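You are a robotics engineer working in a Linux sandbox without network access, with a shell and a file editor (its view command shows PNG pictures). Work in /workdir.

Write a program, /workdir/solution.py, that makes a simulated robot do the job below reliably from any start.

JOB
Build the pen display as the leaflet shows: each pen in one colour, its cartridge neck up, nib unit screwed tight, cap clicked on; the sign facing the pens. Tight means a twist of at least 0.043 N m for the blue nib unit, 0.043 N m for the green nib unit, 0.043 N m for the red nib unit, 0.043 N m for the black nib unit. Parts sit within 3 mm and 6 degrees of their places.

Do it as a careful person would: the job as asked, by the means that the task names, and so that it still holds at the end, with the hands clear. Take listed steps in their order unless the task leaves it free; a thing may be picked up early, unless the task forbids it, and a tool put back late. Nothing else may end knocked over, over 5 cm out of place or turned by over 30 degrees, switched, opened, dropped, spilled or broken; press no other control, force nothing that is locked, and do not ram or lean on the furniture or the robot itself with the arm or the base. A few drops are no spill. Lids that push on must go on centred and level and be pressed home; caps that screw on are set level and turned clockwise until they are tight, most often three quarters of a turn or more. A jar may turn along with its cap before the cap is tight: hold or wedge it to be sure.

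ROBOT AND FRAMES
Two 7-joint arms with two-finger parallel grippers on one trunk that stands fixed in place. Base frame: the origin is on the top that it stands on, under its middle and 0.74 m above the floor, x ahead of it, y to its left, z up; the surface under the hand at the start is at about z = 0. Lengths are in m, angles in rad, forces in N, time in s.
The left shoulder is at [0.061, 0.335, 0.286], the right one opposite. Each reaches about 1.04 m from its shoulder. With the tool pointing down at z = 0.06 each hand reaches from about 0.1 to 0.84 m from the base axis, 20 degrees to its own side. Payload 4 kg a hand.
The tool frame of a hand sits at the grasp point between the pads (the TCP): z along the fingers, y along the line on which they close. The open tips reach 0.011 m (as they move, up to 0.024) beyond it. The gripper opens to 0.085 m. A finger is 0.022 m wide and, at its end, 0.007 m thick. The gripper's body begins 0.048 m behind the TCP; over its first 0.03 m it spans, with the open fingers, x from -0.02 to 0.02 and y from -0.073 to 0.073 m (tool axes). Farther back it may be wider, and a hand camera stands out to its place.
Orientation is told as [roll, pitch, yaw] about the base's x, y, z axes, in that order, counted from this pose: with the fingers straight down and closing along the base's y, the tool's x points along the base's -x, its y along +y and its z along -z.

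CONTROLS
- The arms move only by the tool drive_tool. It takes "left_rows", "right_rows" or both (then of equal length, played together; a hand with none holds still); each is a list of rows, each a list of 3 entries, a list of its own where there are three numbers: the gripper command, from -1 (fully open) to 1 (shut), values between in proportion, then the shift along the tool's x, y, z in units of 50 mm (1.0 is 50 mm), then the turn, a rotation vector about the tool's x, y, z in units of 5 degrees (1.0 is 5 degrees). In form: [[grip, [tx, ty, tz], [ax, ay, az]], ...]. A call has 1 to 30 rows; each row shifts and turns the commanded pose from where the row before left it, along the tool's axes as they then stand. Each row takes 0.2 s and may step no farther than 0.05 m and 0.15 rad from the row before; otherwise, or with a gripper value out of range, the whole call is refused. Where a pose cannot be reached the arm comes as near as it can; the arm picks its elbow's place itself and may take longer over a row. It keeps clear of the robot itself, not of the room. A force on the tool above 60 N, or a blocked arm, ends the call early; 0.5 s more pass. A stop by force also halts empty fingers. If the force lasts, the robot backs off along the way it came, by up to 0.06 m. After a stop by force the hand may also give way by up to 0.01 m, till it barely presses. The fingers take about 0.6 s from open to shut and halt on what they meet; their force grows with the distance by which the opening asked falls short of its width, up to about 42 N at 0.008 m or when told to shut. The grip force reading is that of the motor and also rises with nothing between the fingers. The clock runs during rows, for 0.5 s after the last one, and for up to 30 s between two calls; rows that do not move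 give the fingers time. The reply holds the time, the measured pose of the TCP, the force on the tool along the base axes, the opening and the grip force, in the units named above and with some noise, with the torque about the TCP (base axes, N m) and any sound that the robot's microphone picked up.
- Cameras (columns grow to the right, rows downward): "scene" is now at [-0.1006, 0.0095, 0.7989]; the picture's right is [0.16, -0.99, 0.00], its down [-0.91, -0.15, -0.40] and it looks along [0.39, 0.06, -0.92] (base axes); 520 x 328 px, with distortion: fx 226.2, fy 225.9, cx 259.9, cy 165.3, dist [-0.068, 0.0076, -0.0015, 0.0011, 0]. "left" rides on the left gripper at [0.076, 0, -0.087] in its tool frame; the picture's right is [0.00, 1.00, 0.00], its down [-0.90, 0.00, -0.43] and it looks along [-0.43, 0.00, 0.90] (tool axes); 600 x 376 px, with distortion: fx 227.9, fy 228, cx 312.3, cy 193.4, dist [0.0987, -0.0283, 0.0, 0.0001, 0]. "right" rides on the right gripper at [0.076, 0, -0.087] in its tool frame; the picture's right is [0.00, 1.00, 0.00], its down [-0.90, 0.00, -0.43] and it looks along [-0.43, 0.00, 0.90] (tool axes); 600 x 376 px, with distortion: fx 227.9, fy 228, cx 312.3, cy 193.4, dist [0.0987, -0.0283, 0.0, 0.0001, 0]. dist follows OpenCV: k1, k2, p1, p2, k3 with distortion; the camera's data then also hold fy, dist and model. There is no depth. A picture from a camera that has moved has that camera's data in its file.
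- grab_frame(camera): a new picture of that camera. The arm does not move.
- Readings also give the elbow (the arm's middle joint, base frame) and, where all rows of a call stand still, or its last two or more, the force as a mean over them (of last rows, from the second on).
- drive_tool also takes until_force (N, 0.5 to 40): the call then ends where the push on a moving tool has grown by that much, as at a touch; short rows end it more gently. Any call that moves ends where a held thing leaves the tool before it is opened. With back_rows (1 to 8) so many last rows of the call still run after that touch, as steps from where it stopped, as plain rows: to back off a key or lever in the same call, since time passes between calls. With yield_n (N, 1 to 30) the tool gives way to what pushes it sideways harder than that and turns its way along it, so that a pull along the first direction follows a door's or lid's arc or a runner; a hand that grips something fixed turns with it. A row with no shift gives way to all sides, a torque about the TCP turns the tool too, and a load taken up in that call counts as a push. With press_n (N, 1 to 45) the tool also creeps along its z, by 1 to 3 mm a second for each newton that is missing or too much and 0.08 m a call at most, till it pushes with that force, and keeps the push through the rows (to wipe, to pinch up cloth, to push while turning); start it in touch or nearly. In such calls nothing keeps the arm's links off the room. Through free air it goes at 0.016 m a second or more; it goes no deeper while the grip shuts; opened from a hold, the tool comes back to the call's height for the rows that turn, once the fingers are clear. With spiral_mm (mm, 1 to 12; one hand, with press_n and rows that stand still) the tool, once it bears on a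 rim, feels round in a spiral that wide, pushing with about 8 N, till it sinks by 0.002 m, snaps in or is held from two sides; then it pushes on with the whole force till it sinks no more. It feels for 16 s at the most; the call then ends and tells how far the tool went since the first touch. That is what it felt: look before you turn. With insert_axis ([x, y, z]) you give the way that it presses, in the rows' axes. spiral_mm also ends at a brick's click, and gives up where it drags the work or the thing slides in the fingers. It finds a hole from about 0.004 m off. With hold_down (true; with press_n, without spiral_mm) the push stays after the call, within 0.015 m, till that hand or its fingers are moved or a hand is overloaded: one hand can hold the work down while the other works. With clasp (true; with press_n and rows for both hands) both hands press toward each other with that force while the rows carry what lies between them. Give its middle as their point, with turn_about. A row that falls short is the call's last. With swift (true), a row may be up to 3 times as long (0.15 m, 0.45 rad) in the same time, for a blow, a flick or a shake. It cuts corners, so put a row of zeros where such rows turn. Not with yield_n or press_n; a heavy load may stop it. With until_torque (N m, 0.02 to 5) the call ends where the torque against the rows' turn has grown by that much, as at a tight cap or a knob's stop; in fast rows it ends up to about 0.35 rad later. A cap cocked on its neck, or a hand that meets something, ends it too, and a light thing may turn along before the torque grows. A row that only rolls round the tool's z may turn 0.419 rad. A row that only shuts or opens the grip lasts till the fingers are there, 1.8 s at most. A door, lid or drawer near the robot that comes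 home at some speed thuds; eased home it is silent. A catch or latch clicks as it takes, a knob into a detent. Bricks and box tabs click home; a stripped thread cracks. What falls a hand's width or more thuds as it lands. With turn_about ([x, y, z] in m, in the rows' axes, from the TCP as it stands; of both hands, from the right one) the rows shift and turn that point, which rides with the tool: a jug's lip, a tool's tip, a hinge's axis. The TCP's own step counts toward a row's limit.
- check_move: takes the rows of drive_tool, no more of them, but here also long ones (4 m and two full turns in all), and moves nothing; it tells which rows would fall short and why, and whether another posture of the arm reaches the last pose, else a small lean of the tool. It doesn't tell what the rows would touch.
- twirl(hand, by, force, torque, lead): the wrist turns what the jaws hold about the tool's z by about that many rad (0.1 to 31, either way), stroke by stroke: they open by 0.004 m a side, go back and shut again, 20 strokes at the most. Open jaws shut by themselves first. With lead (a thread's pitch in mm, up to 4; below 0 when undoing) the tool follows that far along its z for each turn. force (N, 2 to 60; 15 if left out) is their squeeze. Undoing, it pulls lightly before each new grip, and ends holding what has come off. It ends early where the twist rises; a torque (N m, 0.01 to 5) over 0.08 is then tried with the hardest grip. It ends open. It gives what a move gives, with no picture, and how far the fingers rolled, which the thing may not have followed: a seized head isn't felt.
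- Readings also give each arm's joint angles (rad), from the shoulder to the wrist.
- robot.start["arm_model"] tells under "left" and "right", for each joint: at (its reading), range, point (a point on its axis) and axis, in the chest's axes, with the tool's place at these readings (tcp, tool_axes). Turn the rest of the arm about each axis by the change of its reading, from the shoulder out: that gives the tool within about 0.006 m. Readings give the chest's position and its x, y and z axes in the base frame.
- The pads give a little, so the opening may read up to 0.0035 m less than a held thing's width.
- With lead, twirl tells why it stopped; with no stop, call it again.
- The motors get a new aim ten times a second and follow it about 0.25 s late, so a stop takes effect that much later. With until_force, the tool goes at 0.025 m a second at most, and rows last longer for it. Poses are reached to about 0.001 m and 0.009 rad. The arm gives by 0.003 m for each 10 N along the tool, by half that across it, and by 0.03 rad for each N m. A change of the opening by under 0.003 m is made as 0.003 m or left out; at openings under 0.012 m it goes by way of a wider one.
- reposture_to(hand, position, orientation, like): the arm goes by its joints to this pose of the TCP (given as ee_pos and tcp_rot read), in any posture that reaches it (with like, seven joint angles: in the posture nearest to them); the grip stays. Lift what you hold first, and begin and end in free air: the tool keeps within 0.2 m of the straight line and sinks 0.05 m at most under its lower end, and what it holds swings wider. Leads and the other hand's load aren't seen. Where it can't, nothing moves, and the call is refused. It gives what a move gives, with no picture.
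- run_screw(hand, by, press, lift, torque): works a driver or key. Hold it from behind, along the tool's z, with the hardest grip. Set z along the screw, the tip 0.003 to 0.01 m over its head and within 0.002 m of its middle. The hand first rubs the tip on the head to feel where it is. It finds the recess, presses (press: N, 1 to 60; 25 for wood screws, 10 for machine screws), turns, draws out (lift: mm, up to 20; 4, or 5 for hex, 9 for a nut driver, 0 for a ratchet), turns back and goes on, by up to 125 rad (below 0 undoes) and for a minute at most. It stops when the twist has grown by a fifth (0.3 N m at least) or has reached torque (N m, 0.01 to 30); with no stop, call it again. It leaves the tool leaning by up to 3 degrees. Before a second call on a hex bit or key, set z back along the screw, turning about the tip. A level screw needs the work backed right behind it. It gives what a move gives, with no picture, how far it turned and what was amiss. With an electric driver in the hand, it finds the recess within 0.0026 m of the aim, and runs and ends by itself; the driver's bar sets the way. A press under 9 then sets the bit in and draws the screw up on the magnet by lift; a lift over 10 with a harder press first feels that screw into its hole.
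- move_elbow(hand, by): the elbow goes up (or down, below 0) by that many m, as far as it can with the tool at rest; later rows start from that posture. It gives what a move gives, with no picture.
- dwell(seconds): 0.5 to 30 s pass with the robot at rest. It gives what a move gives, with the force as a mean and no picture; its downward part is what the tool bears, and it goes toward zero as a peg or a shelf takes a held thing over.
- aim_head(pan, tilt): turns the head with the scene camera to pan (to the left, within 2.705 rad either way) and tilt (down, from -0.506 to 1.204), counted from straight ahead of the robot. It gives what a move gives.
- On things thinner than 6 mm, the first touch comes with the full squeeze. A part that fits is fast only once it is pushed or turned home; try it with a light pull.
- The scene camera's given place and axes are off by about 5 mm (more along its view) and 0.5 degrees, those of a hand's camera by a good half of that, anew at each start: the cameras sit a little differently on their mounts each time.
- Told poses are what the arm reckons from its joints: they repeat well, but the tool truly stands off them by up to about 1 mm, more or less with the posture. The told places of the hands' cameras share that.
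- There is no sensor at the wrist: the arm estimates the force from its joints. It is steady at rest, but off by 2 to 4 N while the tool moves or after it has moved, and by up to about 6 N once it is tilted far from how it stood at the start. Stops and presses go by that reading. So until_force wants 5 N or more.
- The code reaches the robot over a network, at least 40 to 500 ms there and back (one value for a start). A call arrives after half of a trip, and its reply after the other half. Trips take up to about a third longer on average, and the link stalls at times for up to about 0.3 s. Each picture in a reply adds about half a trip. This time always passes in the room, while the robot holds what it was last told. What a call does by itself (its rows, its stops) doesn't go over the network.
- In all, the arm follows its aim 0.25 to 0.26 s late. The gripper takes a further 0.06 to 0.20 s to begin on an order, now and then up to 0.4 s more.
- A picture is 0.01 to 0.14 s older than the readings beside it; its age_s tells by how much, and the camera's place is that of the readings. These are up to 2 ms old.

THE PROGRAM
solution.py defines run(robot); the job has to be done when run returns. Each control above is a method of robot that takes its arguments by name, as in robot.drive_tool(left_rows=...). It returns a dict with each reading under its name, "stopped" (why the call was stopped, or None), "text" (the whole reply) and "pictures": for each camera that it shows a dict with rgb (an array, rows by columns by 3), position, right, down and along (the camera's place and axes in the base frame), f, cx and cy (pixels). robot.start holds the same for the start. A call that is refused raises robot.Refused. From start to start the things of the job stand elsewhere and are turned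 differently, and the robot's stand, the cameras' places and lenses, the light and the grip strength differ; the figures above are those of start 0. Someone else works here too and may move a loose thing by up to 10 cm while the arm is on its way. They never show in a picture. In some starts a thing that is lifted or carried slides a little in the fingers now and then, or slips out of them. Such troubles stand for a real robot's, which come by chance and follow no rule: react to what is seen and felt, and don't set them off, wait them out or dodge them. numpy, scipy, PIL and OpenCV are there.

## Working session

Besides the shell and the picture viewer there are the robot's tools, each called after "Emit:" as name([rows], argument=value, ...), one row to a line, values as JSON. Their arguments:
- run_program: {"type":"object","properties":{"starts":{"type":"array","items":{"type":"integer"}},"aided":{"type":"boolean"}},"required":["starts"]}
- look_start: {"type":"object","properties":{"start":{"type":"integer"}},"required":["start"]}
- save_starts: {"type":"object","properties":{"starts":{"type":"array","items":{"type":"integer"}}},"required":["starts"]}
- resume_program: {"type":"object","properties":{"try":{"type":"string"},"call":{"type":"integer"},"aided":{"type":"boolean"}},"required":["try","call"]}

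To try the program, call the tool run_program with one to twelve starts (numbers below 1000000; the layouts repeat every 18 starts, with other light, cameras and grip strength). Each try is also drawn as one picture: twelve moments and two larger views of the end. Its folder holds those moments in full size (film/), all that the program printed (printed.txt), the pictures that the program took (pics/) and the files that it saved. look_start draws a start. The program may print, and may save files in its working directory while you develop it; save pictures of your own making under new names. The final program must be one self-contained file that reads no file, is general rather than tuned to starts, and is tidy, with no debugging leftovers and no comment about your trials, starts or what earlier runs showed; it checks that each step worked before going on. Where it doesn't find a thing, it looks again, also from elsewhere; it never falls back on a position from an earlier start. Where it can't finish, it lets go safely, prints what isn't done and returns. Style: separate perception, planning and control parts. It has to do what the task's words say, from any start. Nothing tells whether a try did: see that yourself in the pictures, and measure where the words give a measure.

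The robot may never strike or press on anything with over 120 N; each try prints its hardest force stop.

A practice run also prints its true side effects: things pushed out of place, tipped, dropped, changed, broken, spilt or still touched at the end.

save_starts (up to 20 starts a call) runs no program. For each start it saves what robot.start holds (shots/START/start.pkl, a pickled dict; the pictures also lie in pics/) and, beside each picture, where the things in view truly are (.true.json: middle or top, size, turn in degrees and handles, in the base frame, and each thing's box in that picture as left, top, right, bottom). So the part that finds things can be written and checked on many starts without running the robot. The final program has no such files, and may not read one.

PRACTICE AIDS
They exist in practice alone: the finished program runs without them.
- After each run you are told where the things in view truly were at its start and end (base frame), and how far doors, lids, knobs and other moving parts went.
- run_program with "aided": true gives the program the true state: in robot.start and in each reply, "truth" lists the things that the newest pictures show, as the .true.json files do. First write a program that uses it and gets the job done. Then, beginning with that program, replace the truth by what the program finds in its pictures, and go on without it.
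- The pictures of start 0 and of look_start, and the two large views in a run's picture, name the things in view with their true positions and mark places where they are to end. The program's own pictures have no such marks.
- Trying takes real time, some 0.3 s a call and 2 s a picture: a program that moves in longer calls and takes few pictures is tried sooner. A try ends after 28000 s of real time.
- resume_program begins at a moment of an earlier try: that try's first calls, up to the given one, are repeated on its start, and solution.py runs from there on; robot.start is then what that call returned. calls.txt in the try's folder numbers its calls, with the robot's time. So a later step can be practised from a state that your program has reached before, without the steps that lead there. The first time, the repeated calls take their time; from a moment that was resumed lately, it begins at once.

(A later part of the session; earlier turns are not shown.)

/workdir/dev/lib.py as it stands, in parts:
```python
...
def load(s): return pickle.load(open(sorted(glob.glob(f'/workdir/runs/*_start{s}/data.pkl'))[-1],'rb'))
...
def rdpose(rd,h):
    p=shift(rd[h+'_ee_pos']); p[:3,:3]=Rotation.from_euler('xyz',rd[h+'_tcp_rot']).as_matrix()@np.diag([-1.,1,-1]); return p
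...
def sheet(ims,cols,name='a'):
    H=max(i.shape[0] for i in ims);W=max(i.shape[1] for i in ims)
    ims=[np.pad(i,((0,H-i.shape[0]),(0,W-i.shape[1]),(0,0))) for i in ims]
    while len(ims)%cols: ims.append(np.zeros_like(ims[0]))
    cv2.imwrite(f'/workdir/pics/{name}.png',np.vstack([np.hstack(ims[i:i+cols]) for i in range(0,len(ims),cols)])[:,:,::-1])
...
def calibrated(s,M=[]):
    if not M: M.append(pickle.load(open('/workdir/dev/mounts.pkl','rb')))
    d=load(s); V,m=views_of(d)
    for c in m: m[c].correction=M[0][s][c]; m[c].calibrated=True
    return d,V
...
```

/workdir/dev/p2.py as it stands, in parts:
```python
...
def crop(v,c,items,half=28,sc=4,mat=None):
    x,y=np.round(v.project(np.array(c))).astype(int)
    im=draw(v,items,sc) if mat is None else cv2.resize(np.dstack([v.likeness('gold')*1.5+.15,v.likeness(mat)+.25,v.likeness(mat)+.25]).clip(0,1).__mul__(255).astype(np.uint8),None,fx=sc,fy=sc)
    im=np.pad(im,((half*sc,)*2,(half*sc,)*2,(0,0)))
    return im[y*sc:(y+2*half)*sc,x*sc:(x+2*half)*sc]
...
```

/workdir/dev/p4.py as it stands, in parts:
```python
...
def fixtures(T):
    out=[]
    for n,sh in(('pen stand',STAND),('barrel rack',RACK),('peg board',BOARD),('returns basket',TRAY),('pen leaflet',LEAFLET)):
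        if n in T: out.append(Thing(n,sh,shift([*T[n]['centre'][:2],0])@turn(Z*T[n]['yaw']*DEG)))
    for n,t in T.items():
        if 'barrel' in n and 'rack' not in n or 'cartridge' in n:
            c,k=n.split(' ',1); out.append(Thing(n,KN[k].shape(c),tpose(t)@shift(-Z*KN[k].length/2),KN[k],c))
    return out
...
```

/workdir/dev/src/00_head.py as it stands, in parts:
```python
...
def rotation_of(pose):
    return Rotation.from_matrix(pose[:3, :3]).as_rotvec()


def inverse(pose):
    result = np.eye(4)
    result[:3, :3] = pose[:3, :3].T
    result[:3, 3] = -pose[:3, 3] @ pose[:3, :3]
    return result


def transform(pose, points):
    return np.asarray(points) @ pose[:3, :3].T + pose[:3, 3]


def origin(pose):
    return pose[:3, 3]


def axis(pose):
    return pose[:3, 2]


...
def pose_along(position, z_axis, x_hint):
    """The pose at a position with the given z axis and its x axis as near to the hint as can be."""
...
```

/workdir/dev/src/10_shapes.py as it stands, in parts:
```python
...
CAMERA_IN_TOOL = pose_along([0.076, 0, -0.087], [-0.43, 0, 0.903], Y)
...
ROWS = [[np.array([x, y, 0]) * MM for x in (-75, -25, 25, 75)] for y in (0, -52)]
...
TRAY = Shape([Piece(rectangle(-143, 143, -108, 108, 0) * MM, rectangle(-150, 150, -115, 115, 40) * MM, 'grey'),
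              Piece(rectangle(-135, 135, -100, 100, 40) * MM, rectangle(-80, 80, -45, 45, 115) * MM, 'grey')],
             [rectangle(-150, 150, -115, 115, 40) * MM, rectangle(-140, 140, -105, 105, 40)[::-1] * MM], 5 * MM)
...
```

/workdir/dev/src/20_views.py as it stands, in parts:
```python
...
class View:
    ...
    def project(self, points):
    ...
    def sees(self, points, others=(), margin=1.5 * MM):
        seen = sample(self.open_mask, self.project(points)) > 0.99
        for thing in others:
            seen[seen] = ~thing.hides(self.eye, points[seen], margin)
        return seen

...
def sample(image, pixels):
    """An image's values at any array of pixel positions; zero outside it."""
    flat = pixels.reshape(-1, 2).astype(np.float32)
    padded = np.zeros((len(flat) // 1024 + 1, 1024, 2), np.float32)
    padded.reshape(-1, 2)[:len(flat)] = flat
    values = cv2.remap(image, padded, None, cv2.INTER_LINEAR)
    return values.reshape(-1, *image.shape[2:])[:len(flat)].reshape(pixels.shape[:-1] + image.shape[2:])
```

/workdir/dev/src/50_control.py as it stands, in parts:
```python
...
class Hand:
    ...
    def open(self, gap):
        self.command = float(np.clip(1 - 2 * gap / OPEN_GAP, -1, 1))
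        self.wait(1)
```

View /workdir/pics/a.png

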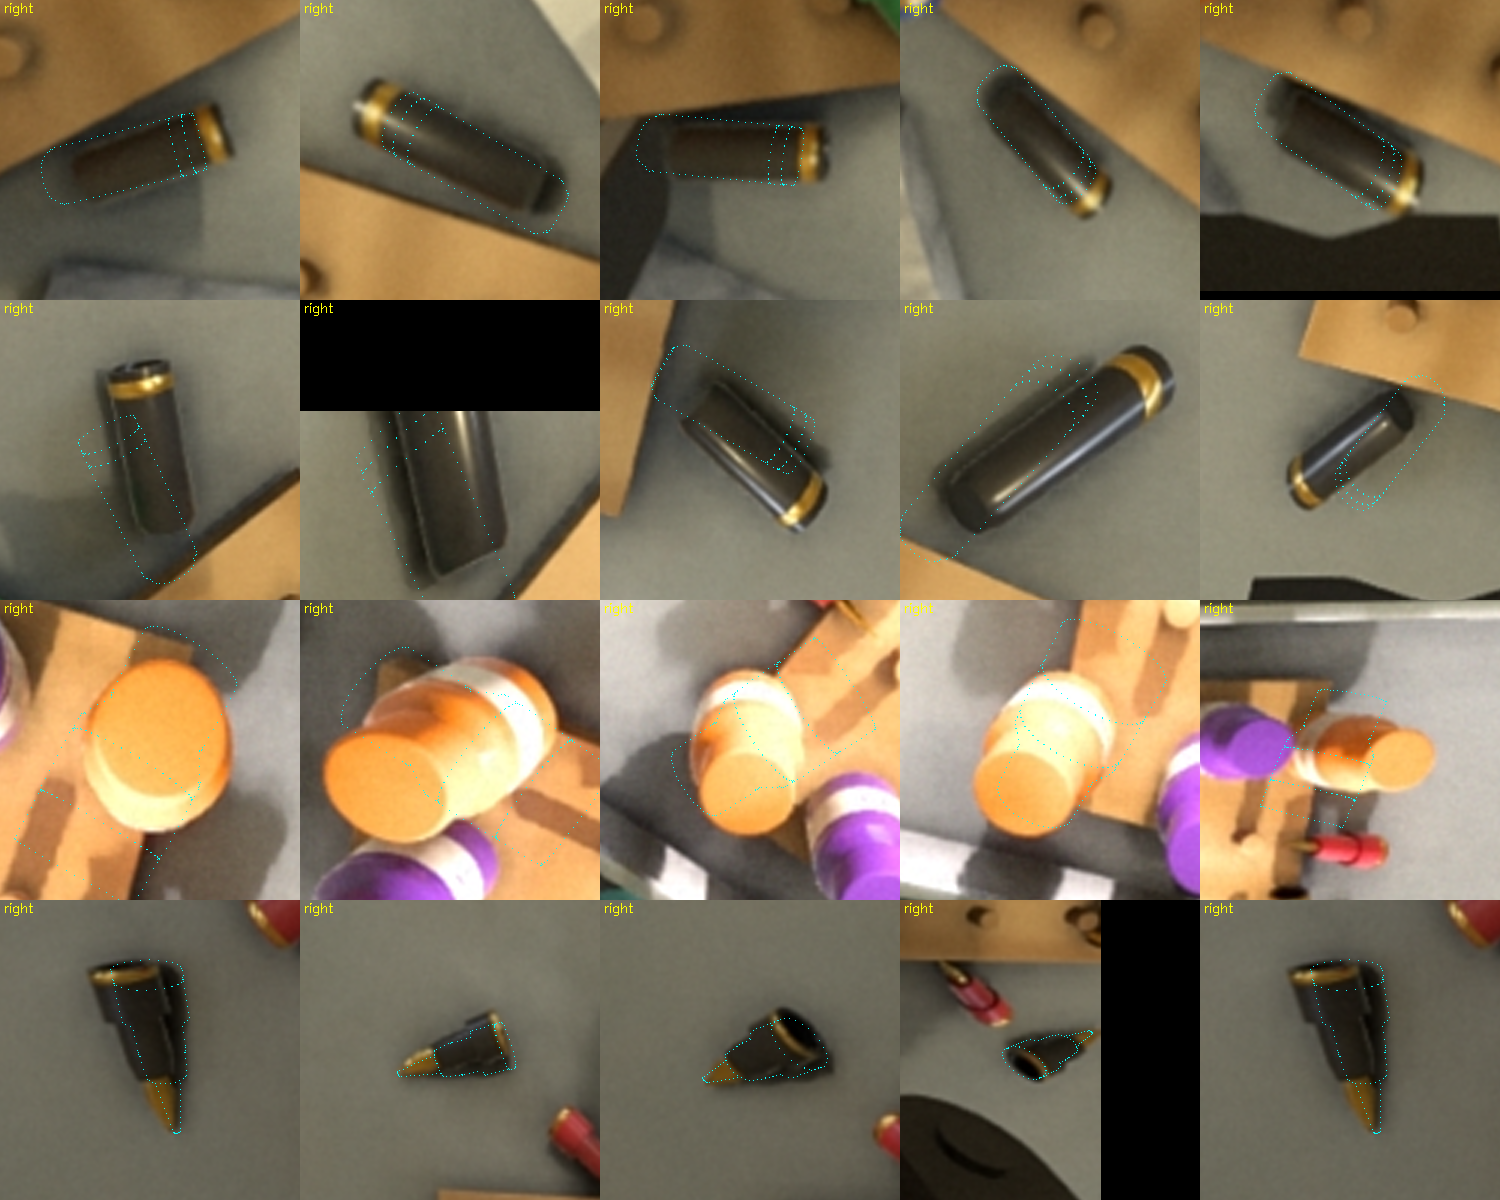

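```bash
cd /workdir; cat >> dev/lib.py <<'E'
if os.path.exists('/workdir/pics/a.png'): os.remove('/workdir/pics/a.png')
E
cat > /tmp/t.py <<'E'
exec(open('/workdir/dev/p2.py').read().split("if __name__")[0])
ims=[]
def ortho(vs,T,z,w,h,res=.001):
    g=np.mgrid[-h:h:res,-w:w:res]; P=transform(T,np.stack([g[1],-g[0],0*g[0]+z],-1)); L=[]
    for v in vs:
        px=v.project(P); m=sample(v.open_mask,px)>.99; im=sample(v.image,px); im[~m]=np.nan; L.append(im)
    im=np.nan_to_num(np.nanmedian(L,0)).clip(0,255).astype(np.uint8)
    return im,lambda p:(round((p[0]+w)/res),round((h-p[1])/res))
import warnings; warnings.simplefilter('ignore')
for s in (0,7,1):
    d,V=calibrated(s); sv=[v for v in V if v.cam=='right' and (v.tag=='survey' or v.tag.startswith('close'))]
    O={o.name:o for o in fixtures(d['truth'])}
    im,f=ortho(sv,O['returns basket'].pose,.04,.19,.15)
    for m in TRAY.marks:
        for p in m: cv2.circle(im,f(p),1,(255,0,0),-1)
    ims.append(im)
    im,f=ortho(sv,O['peg board'].pose,.024,.127,.1,.001/1.5)
    for r in ROWS:
        for p in r: cv2.circle(im,f(p),8,(0,255,255),1)
    ims.append(im)
d,V=calibrated(0); t=np.array(d['truth']['pen sign']['centre'])
vs=[v for v in V if v.eye[0]>t[0]+.01 and v.sees(t[None])[0]]
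ims+=[crop(v,t,[],60,2) for v in vs[:2]]
sheet(ims,4)
print([ (s,load(s)['truth']['peg board']['yaw'],load(s)['truth']['barrel rack']['yaw'],load(s)['truth']['returns basket']['yaw'],load(s)['truth']['pen leaflet']['yaw'],load(s)['truth']['pen leaflet']['centre'][:2]) for s in range(18)])
E
python /tmp/t.py
```

```text
[(0, -90.0, -90.0, -90.0, -81.0, [0.587, -0.044]), (1, -90.0, -90.0, -90.0, -90.0, [0.518, 0.095]), (2, -90.0, -90.0, -90.0, -90.0, [0.564, -0.143]), (3, -90.0, -90.0, -90.0, -88.0, [0.606, -0.19]), (4, -90.0, -92.0, -90.0, -97.0, [0.593, -0.184]), (5, -90.0, -90.0, -90.0, -86.0, [0.618, -0.074]), (6, -90.0, -90.0, -90.0, -90.0, [0.609, -0.102]), (7, -90.0, -90.0, -90.0, -88.0, [0.614, -0.13]), (8, -90.0, -90.0, -90.0, -89.0, [0.628, -0.017]), (9, -90.0, -94.0, -90.0, -92.0, [0.561, 0.002]), (10, -92.0, -90.0, -90.0, -88.0, [0.613, -0.067]), (11, -90.0, -90.0, -90.0, -81.0, [0.599, -0.137]), (12, -90.0, -91.0, -90.0, -91.0, [0.586, 0.041]), (13, -90.0, -90.0, -90.0, -89.0, [0.56, -0.189]), (14, -90.0, -90.0, -90.0, -92.0, [0.624, -0.108]), (15, -90.0, -90.0, -90.0, -96.0, [0.554, -0.058]), (16, -90.0, -90.0, -90.0, -89.0, [0.611, -0.106]), (17, -90.0, -90.0, -90.0, -83.0, [0.585, -0.114])]
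```

View /workdir/pics/a.png

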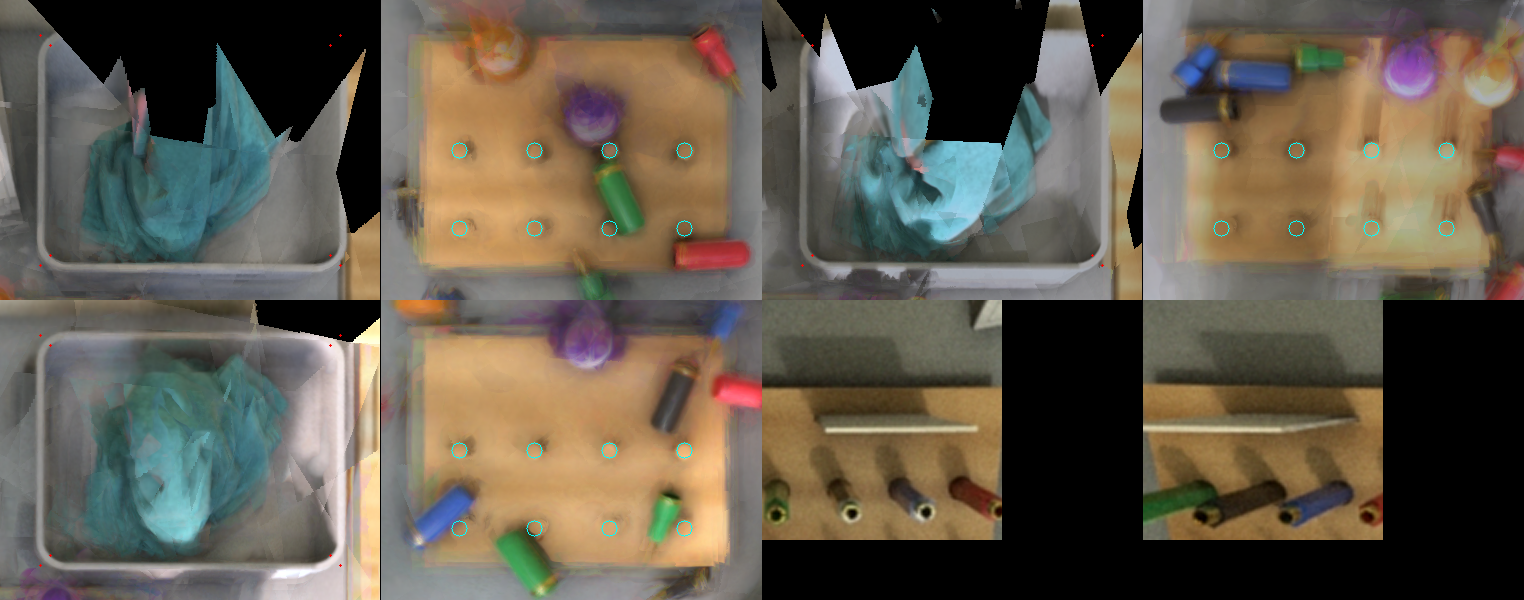

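```bash
cd /workdir; ls runs | head -20; grep -rhi -E "twist|rolled|heard|spiral|sank|snap|left the" runs/00*/printed.txt runs/00*/log.txt 2>/dev/null | cut -c1-420 | awk '!s[substr($0,1,50)]++' | head -30; ls runs/006*/ ; head -5 runs/006*/calls.txt; grep -n "twirl" -B6 -A3 dev/e*.py | cut -c1-220 | head -60
```

```text
002_start1
003_start0
004_start0
005_start0
006_start0
007_start0
008_start0
009_start0
010_start0
010_start1
011_start10
011_start11
011_start12
011_start19
011_start2
011_start3
011_start4
011_start5
011_start6
011_start7
spiral t 57.3 [348.7  26.7  90. ] [-0.9  1.3 -3.2] F [-11.9, -6.2, 10.3] Tz -0.08 gap 0.0167 41.6 | None ['the left tool went since the first touch: [0.002, 0.0016, 0.0002]']
twirl t 189.6 [346.1  25.9 133.5] [  -0.3   -0.8 -163.5] F [0.4, -1.6, 0.7] Tz 0.03 gap 0.0192 0.0 | None ['stops so far: 1, the hardest at 60 N', 'fingers rolled: 6.004', 'strokes: 4']
twirl t 211.4 [348.2  25.7 131.6] [ 0.6  0.4 32.6] F [0.8, -0.6, 1.2] Tz 0.07 gap 0.0192 0.1 | None ['stops so far: 1, the hardest at 60 N', 'fingers rolled: 6.004', 'strokes: 3']
twirl t 242.3 [347.3  25.  130.5] [ 0.6  0.1 48.9] F [0.0, -2.0, -1.8] Tz 0.06 gap 0.0192 0.0 | None ['stops so far: 1, the hardest at 60 N', 'fingers rolled: 6.004', 'strokes: 3']
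twirl 3 0.045 20 t 264.1 [347.8  24.7 130.2] [ -0.5  -0.5 176.3] F [2.0, 0.3, 2.3] Tz 0.03 gap 0.0192 0.1 | the twist at the wrist rose to the torque asked for ['stops so far: 1, the hardest at 60 N', 'fingers rolled: 0.838', 'strokes: 3', 'stopped: the twist at the wrist rose to the torque asked for']
{'stopped': 'the twist at the wrist rose to the torque asked for', 'time_s': 264.1, 'stops so far': '1, the hardest at 60 N', 'fingers rolled': 0.838, 'strokes': 3}
twirl 3 0.045 20 t 275.5 [347.9  24.6 130.1] [ -0.6  -0.6 168. ] F [0.6, -1.6, 1.0] Tz 0.09 gap 0.0192 0.0 | the twist at the wrist rose to the torque asked for ['stops so far: 1, the hardest at 60 N', 'fingers rolled: 0.052', 'strokes: 2', 'stopped: the twist at the wrist rose to the torque asked for']
twirl 3 0.06 20 t 286.8 [347.6  24.7 130. ] [ -0.6  -0.6 164.4] F [3.3, -1.4, 1.7] Tz 0.08 gap 0.0192 0.0 | the twist at the wrist rose to the torque asked for ['stops so far: 1, the hardest at 60 N', 'fingers rolled: 0.035', 'strokes: 2', 'stopped: the twist at the wrist rose to the torque asked for']
twirl 3 0.06 20 t 298.1 [347.8  24.6 130.1] [ -0.7  -0.6 159.2] F [1.9, -2.6, 0.8] Tz -0.04 gap 0.0192 0.0 | the twist at the wrist rose to the torque asked for ['stops so far: 1, the hardest at 60 N', 'fingers rolled: 0.035', 'strokes: 2', 'stopped: the twist at the wrist rose to the torque asked for']
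twirl 2 0.08 20 t 309.1 [347.8  24.4 130. ] [ -0.7  -0.8 154.3] F [1.1, -0.3, 0.6] Tz 0.06 gap 0.0192 0.0 | the twist at the wrist rose to the torque asked for ['stops so far: 1, the hardest at 60 N', 'fingers rolled: 0.035', 'strokes: 2', 'stopped: the twist at the wrist rose to the torque asked for']
twirl 2 0.08 40 t 320.8 [348.8  23.9 129.7] [ -0.8  -0.8 146.6] F [-0.1, 0.2, 1.1] Tz 0.03 gap 0.0192 0.1 | the twist at the wrist rose to the torque asked for ['stops so far: 1, the hardest at 60 N', 'fingers rolled: 0.035', 'strokes: 2', 'stopped: the twist at the wrist rose to the torque asked for']
twirl 2 0.12 40 t 332.9 [348.4  23.6 129.8] [ -0.9  -0.8 136.4] F [1.4, -0.4, -0.5] Tz -0.06 gap 0.0192 0.0 | the twist at the wrist rose to the torque asked for ['stops so far: 1, the hardest at 60 N', 'fingers rolled: 0.035', 'strokes: 2', 'stopped: the twist at the wrist rose to the torque asked for']
twirl 2 0.2 40 t 344.7 [347.8  23.7 129.8] [ -0.9  -0.8 128.5] F [1.6, -1.5, -0.9] Tz -0.07 gap 0.0192 0.0 | the twist at the wrist rose to the torque asked for ['stops so far: 1, the hardest at 60 N', 'fingers rolled: 0.035', 'strokes: 2', 'stopped: the twist at the wrist rose to the torque asked for']
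twirl 2 0.3 40 t 361.1 [347.3  24.1 129.6] [ 0.1 -1.  74.7] F [-0.2, 1.3, 0.9] Tz -0.1 gap 0.0192 0.0 | None ['stops so far: 1, the hardest at 60 N', 'fingers rolled: 2.007', 'strokes: 3']
{'stopped': None, 'time_s': 361.1, 'stops so far': '1, the hardest at 60 N', 'fingers rolled': 2.007, 'strokes': 3}
twirl 2 0.5 40 t 377.0 [347.3  25.  130. ] [ 0.9  0.  21.2] F [1.6, -0.1, -0.7] Tz 0.1 gap 0.0192 0.1 | None ['stops so far: 1, the hardest at 60 N', 'fingers rolled: 2.007', 'strokes: 2']
{'stopped': None, 'time_s': 377.0, 'stops so far': '1, the hardest at 60 N', 'fingers rolled': 2.007, 'strokes': 2}
tw t 263.8 [347.8  24.5 130.2] [ -0.3  -0.6 169.5] F [-0.5, 0.3, -0.5] Tz -0.01 gap 0.0192 0.1 | the twist at the wrist rose to the torque asked for ['stops so far: 1, the hardest at 60 N', 'fingers rolled: 0.733', 'strokes: 3', 'stopped: the twist at the wrist rose to the torque asked for']
push t 334.9 [347.2  25.1 146.4] [ 0.  -0.1 -0.3] F [-0.4, 2.4, 13.1] Tz 0.06 gap 0.0173 42.0 | None ['heard: snap', 'stops so far: 1, the hardest at 60 N']
b_done.pkl
b_grip.pkl
b_hover.pkl
b_in.pkl
b_in2.pkl
b_near.pkl
b_pre.pkl
b_up.pkl
c_done.pkl
c_grip.pkl
c_hover.pkl
c_in.pkl
c_near.pkl
c_pre.pkl
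c_up.pkl
calls.txt
film
film.png
h_p0.pkl
h_p1.pkl
h_p2.pkl
h_p3.pkl
h_p4.pkl
h_p5.pkl
h_q0.pkl
h_q1.pkl
h_q2.pkl
h_q3.pkl
h_q4.pkl
h_q5.pkl
h_s2.pkl
k_grip.pkl
k_pre0.pkl
k_pre1.pkl
k_up.pkl
log.txt
pics
printed.txt
solution.py
1 16.0 s reposture_to
2 18.7 s reposture_to
3 20.2 s drive_tool
4 20.4 s grab_frame
5 21.4 s drive_tool
dev/e4.py-24-    x.camlook(L,hole+[-.02,.17,.1],hole+[0,0,.085],-Z_); x.snap(L,'o_hover')
dev/e4.py-25-    x.fine(Rr,[hole[0],hole[1],.155],Rd); x.snap(L,'o_near')
dev/e4.py-26-    x.rel(Rr,[0,0,-.03],.001,tag='insert',until_force=6); x.snap(L,'o_in'); x.snap(Rr,'n_in')
dev/e4.py-27-    N=['blue nib unit','blue pen barrel','blue ink cartridge']
dev/e4.py-28-    truth(x,N)
dev/e4.py-29-    for i in range(3):
dev/e4.py:30:        x.say(Rr,'twirl',robot.twirl(hand=Rr,by=6,lead=1.5,torque=0.06,force=20)); x.snap(L,'o_tw%d'%i); truth(x,N)
--
dev/e5.py-2-    r=x.r.grab_frame(camera='right')
dev/e5.py-3-    P([ (t['name'],t['centre'],t['yaw'],t['tilt']) for t in r['truth'] if t['name'] in names])
dev/e5.py-4-def run(robot):
dev/e5.py-5-    x=X2(robot); L,Rr='left','right'
dev/e5.py-6-    N=['blue nib unit','blue pen barrel','pen stand']
dev/e5.py-7-    for by,tq,f in [(3,0.045,20),(3,0.045,20),(3,0.06,20),(3,0.06,20),(2,0.08,20),(2,0.08,40),(2,0.12,40),(2,0.2,40),(2,0.3,40),(2,0.5,40)]:
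dev/e5.py:8:        r=robot.twirl(hand=Rr,by=by,lead=2,torque=tq,force=f)
dev/e5.py:9:        x.say(Rr,'twirl %s %s %s'%(by,tq,f),r); P({k:v for k,v in r.items() if not k.startswith(('left_','right_','chest','text','truth','pictures','head'))}); truth(x,N)
--
dev/e6.py-1-def truth(x,names):
dev/e6.py-2-    r=x.r.grab_frame(camera='right')
dev/e6.py-3-    P([ (t['name'],t['centre'],t['yaw'],t['tilt']) for t in r['truth'] if t['name'] in names])
dev/e6.py-4-def run(robot):
dev/e6.py-5-    x=X2(robot); L,Rr='left','right'; x.grip[Rr]=.55
dev/e6.py-6-    N=['blue nib unit','blue pen barrel','pen stand','blue pen cap','pen sign','orange ink bottle']
dev/e6.py:7:    x.say(Rr,'tw',robot.twirl(hand=Rr,by=3,lead=2,torque=.08,force=20))
dev/e6.py-8-    Rd=rpy2R([0,0,0]); hole=np.array([.3465,.0257,.0305])
dev/e6.py-9-    x.rel(Rr,[0,0,.1]); x.snap(L,'o_nib'); x.rel(L,[0,.15,.1]); x.post(L,[.33,.2,.3],Rd); x.post(Rr,[.33,-.15,.25],Rd)
dev/e6.py-10-    c=np.array([.326,-.129,.009]); az=38*D
```

```bash
cd /workdir; cat dev/m2.py | cut -c1-200; cat > /tmp/t.py <<'E'
exec(open('/workdir/dev/lib.py').read())
for s in (0,3,8):
    d,V=calibrated(s)
    C=[inverse(v.tools[0][0])@v.told for v in V if v.cam=='right']
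    p=d['start']['pictures']['right']; c0=inverse(rdpose(d['start'],'right'))@pose_along(p['position'],p['along'],p['right'])
    print(s,origin(c0)*1000,axis(c0),'dev',np.abs([origin(c)-origin(c0) for c in C]).max(0)*1000,np.abs([origin(c)-origin(c0) for c in C]).mean(0)*1000)
print({t['tilt'] for s in range(18) for n,t in load(s)['truth'].items() if 'cartr' in n or 'barrel' in n or 'sign' in n})
print([k for k in d['start']])
E
python /tmp/t.py; grep -h "^left t\|^right t\|no route\|skip\|elbow" runs/011_start7/log.txt | cut -c1-170 | head -24
```

```text
from met import *
from scipy.optimize import least_squares
R='../runs/004_start0/'
np.set_printoptions(suppress=True,precision=2,linewidth=150)
def poly(c,n):
    P=[];N=[]
    for a,b,k in zip(c,np.roll(c,-1,0),n):
        t=np.linspace(.2,.8,k) if k<6 else np.linspace(.04,.96,k); d=(b-a)/np.linalg.norm(b-a)
        P+=list(a+t[:,None]*(b-a)); N+=[[d[1],-d[0]]]*k
    return np.array(P),np.array(N)
def model(g):
    hx,hy,af,wx,wy,wr,sy,sl,sw,L,W=g
    Ps=[];Ns=[]
    for x in (-1.5,-.5,.5,1.5):
        a=np.arange(6)*60*D+30*D; P,N=poly(np.c_[x*hx+af/2/np.cos(30*D)*np.cos(a),hy+af/2/np.cos(30*D)*np.sin(a)],[3]*6); Ps.append(P);Ns.append(N)
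    for x in (-1,1):
        a=np.arange(36)*10*D; N=np.c_[np.cos(a),np.sin(a)]; Ps.append([x*wx,wy]+wr*N);Ns.append(N)
    P,N=poly(np.array([[-sl,-sw],[sl,-sw],[sl,sw],[-sl,sw]])/2+[0,sy],[20,1,20,1]);Ps.append(P);Ns.append(N)
    P,N=poly(np.array([[-L,-W],[L,-W],[L,W],[-L,W]])/2,[30,15,30,15]);Ps.append(P);Ns.append(-N)
    P=np.vstack(Ps)/1000;N=np.vstack(Ns)
    return np.c_[P,np.zeros(len(P))],np.c_[N,np.zeros(len(P))]
g0=np.array([48,-32,18,85,25,18,33,92,4.4,240,120.])
res={}
for h in ['left','right']:
    vs=[V(R+f'cal_{h}_{k:02d}.pkl') for k in range(13)]
    for v in vs: v.g=gaussian_filter(v.im.mean(2),0.6)
    def setup(x):
        for i,v in enumerate(vs):
            v.set(x[4:10]*[.001,.001,.001,D,D,D]); e=x[21+6*i:27+6*i]; v.t=v.t+e[:3]/1000; v.C=rot(e[3:]*D)@v.C
        P,N=model(g0+x[10:21]); Q=rot([0,0,(-153+x[3])*D])
        return P@Q.T+np.array([.296,-.034,.03])+x[:3]/1000,N@Q.T
    x=np.zeros(21+6*13)
    for it,reach in enumerate([9,6,4,2,1.5,1.5]):
        P,N=setup(x); obs=[]
        for v in vs:
            uv=v.proj(P); T=np.cross([0,0,1],N); t=v.proj(P+T*1e-4)-uv; t/=np.linalg.norm(t,axis=1)[:,None]; n=np.c_[t[:,1],-t[:,0]]
            n*=np.sign(((v.proj(P+N*1e-4)-uv)*n).sum(1))[:,None]
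            s=np.arange(-reach-1,reach+1.01,.25); q=uv[:,None]+n[:,None]*s[None,:,None]
            pr=map_coordinates(v.g,[q[...,1],q[...,0]],order=3,mode='nearest'); gr=pr[:,4:]-pr[:,:-4]; k=gr[:,1:-1].argmax(1)+1; i=np.arange(len(k))
            a,b,c=gr[i,k-1],gr[i,k],gr[i,k+1]; off=s[k+2]+.25*np.clip(.5*(a-c)/(a-2*b+c-1e-9),-1,1)
            ok=(uv[:,0]>5)&(uv[:,0]<595)&(uv[:,1]>5)&(uv[:,1]<220)&(b>6)&(abs(off)<reach)
            obs.append((ok,(uv+n*off[:,None])[ok],n[ok]))
        def f(x):
            P,N=setup(x)
            r=[((v.proj(P[ok])-q)*n).sum(1) for v,(ok,q,n) in zip(vs,obs)]
            sc=max(.3,reach/5); r=np.concatenate(r); f.r=r
            r=np.sign(r)*np.sqrt(np.log1p((r/sc)**2))
            return np.r_[r,x[:3]/5,x[4:7]/5,x[10:21]/([1]*9+[.01,.01] if it>2 else .01),(x[21:].reshape(-1,6)/([.15,.15,.15,.03,.03,.03])).ravel()]
        x=least_squares(f,x,max_nfev=8).x; f(x)
    print(h,'rms',np.median(abs(f.r))*1.48,len(f.r),'stand',x[:4],'mount',x[4:10]);print('geom',g0+x[10:21]); print(x[21:].reshape(-1,6)); res[h]=x[4:10]*[.001,.001,.001,D,D,D]
pickle.dump(res,open('mount0.pkl','wb'))
0 [ 76.53  -0.75 -86.55] [-0.43  0.    0.9 ] dev [0.77 1.57 0.3 ] [0.34 0.79 0.12]
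3 [ 76.21   0.65 -86.58] [-0.43  0.    0.9 ] dev [0.75 1.23 0.99] [0.28 0.53 0.25]
8 [ 75.83  -0.6  -86.35] [-0.43  0.    0.9 ] dev [1.03 1.05 0.51] [0.49 0.49 0.22]
{0}
['stopped', 'text', 'time_s', 'left_ee_pos', 'left_tcp_rot', 'left_wrist_force', 'left_ft_torque', 'left_finger_gap', 'left_gripper_force', 'left_joint angles', 'left_elbow', 'right_ee_pos', 'right_tcp_rot', 'right_wrist_force', 'right_ft_torque', 'right_finger_gap', 'right_gripper_force', 'right_joint angles', 'right_elbow', 'chest position', 'chest axes', 'head pan, tilt', 'truth', 'pictures', 'arm_model']
right t 7.8 4 err [-0.3  0.2  0. ] 0.002 dq 0.042 lean 0.45 [ 0.827 -0.3    1.326  1.717  0.293  1.503 -2.325] None []
left t 9.6 4 err [-0.052  0.8   -0.152] 0.0019 dq 0.011 lean 0.16 [ 0.513  0.302 -0.426  1.691  0.007  1.264  2.211] None []
left t 12.2 7 err [ 0.689 -0.004  0.225] 0.0047 dq 0.005 lean 0.0 [ 0.065  0.002 -0.215  2.023 -0.098  1.248  2.906] None []
left t 23.5 47 err [-0.461  0.189  0.9  ] 0.0057 dq 0.019 lean 0.13 [-0.117  0.264  0.457  1.799 -0.115  1.445 -2.506] None []
left t 29.6 24 err [-0.264 -0.545  1.462] 0.0089 dq 0.015 lean 0.01 [ 0.134 -0.126  0.077  2.094 -0.075  0.955 -0.026] None []
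left t 32.4 7 err [ 1.006  0.2   -0.464] 0.0076 dq 0.026 lean 0.13 [ 0.614  0.265 -0.377  1.688  0.304  1.108 -1.096] None []
left t 34.8 6 err [ 0.867 -0.4    0.063] 0.007 dq 0.053 lean 0.16 [ 1.058  0.648 -0.239  1.648  0.583  0.852 -1.639] None []
left t 39.2 16 err [ 0.6    0.15  -0.186] 0.0076 dq 0.013 lean 0.04 [ 0.939  0.592 -0.045  1.585 -0.01   0.918 -2.534] None []
left t 48.8 38 err [-0.641 -0.3   -0.134] 0.0056 dq 0.013 lean 0.75 [ 0.611  0.876 -1.014  1.588  0.984  1.19   1.248] None []
 elbow t 51.2 0.16 [ 1.023  0.642 -0.23   1.607  0.394  0.88   1.686]
left t 55.4 15 err [0.4   0.121 0.182] 0.0024 dq 0.012 lean 0.01 [ 1.04   0.627  0.044  1.412 -0.086  1.033  0.607] None []
left t 59.4 14 err [-0.102  0.     0.525] 0.0052 dq 0.008 lean 0.08 [ 0.431  0.229 -0.274  2.08   0.028  0.887  2.428] None []
left t 63.4 14 err [-0.1    0.717 -0.917] 0.0081 dq 0.018 lean 0.01 [ 0.787  0.302 -0.01   1.969  0.073  0.932  0.721] None []
left t 66.9 11 err [ 0.063 -0.319  0.196] 0.0046 dq 0.033 lean 0.03 [ 0.831  0.162  0.169  2.136  0.01   0.737 -0.321] None []
left t 73.3 25 err [ 0.397 -0.464  0.072] 0.0059 dq 0.021 lean 0.09 [ 0.929  0.342 -0.201  1.742  0.654  0.759  1.953] None []
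left t 78.3 18 err [0.5   0.868 0.25 ] 0.002 dq 0.006 lean 0.07 [-0.023  0.068  0.817  1.749  0.145  1.145  2.358] None []
left t 86.6 32 err [0.1 0.3 0. ] 0.0044 dq 0.087 lean 0.04 [-0.033 -0.031  0.785  1.712  0.024  1.45  -1.974] None []
no route right [ 0.282 -0.03   0.263] 0.1300477498069361
right t 97.1 44 err [-2.111  0.404  1.825] 0.007 dq 0.368 lean 1.55 [ 2.436 -1.049  0.956  2.058  0.663  1.716  1.518] None []
 elbow t 100.8 0.12 [ 1.539 -0.112  1.185  2.061 -0.005  1.241  2.791]
right t 103.5 7 err [0.439 0.411 0.1  ] 0.0045 dq 0.236 lean 1.05 [ 1.728 -0.822  1.489  1.812  0.546  1.665  2.782] None []
 elbow t 105.0 0.74 [ 1.723 -0.618  1.714  1.812  0.412  1.546  3.026]
right t 111.0 24 err [-0.164 -0.055  1.362] 0.0018 dq 1.567 lean 0.16 [ 0.796 -0.178  0.63   2.107  0.075  0.956 -0.206] None []
right t 113.8 7 err [-0.694  0.1    0.936] 0.0042 dq 0.043 lean 0.07 [ 1.129  0.23   0.272  1.716  0.115  1.065 -0.916] None []
```

```bash
cd /workdir; cat > /tmp/t.py <<'E'
exec(open('/workdir/dev/lib.py').read())
for s in (0,3,8):
  d,V=calibrated(s)
  for h in('left','right'):
    C=[inverse(v.tools[0][0])@v.told for v in V if v.cam==h]
    p=d['start']['pictures'][h]; c0=inverse(rdpose(d['start'],h))@pose_along(p['position'],p['along'],p['right'])
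    P=np.array([np.r_[origin(c)*1000,rotation_of(inverse(CAMERA_IN_TOOL)@c)*1000] for c in C])
    print(s,h,np.r_[origin(c0)*1000,rotation_of(inverse(CAMERA_IN_TOOL)@c0)*1000],np.median(P,0),P.std(0))
print(P[:8])
print(d['start']['pictures']['right'].keys(), d['start']['pictures']['right']['position'],d['start']['right_ee_pos'])
E
python /tmp/t.py; grep -n "calibrate" -B8 -A6 dev/m3.py | cut -c1-200 | head -50
```

```text
0 left [ 76.57   0.2  -86.95  -0.74  -0.1    0.81] [ 76.49  -0.08 -87.1   -0.18  -0.57   1.5 ] [0.32 0.25 0.19 0.75 0.78 0.52]
0 right [ 76.53  -0.75 -86.55  -0.28   0.26   0.31] [ 76.68  -0.14 -86.51  -0.68  -0.21   1.1 ] [0.4  0.49 0.15 0.65 0.89 0.74]
3 left [ 75.9    0.1  -86.9    1.26   0.9   -0.64] [ 76.14  -0.01 -86.97   0.06   1.01  -0.04] [0.37 0.23 0.31 1.1  1.12 0.88]
3 right [ 76.21   0.65 -86.58   0.96   0.14   0.49] [ 76.2    0.25 -86.65  -0.55   0.62   0.24] [0.36 0.37 0.33 1.22 1.2  0.92]
8 left [ 76.6   -0.2  -86.9   -1.83  -0.2   -1.87] [ 76.3    0.01 -87.08  -1.2    0.21  -1.61] [0.25 0.3  0.17 1.45 1.01 0.69]
8 right [ 75.83  -0.6  -86.35   0.04   0.    -1.34] [ 76.34  -0.23 -86.54  -0.94   0.95  -1.44] [0.37 0.33 0.2  0.97 1.4  0.74]
[[ 75.91  -0.28 -86.65  -0.95  -1.01  -2.16]
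 [ 75.97  -0.47 -86.16  -1.85  -1.6   -1.29]
 [ 76.    -0.33 -86.78  -1.27  -0.61  -0.86]
 [ 76.56   0.31 -86.07  -0.08   1.85  -0.54]
 [ 76.81   0.21 -86.43  -0.18   1.43  -1.65]
 [ 76.8    0.45 -86.34  -0.1   -0.03  -0.73]
 [ 76.62  -0.23 -86.86   1.73  -1.32  -1.98]
 [ 75.92  -0.56 -86.66  -1.1    1.28  -1.21]]
dict_keys(['position', 'right', 'down', 'along', 'f', 'cx', 'cy', 'fy', 'dist', 'model', 'age_s', 'rgb']) [ 0.38 -0.3   0.35] [0.4541, -0.2987, 0.2668]
```

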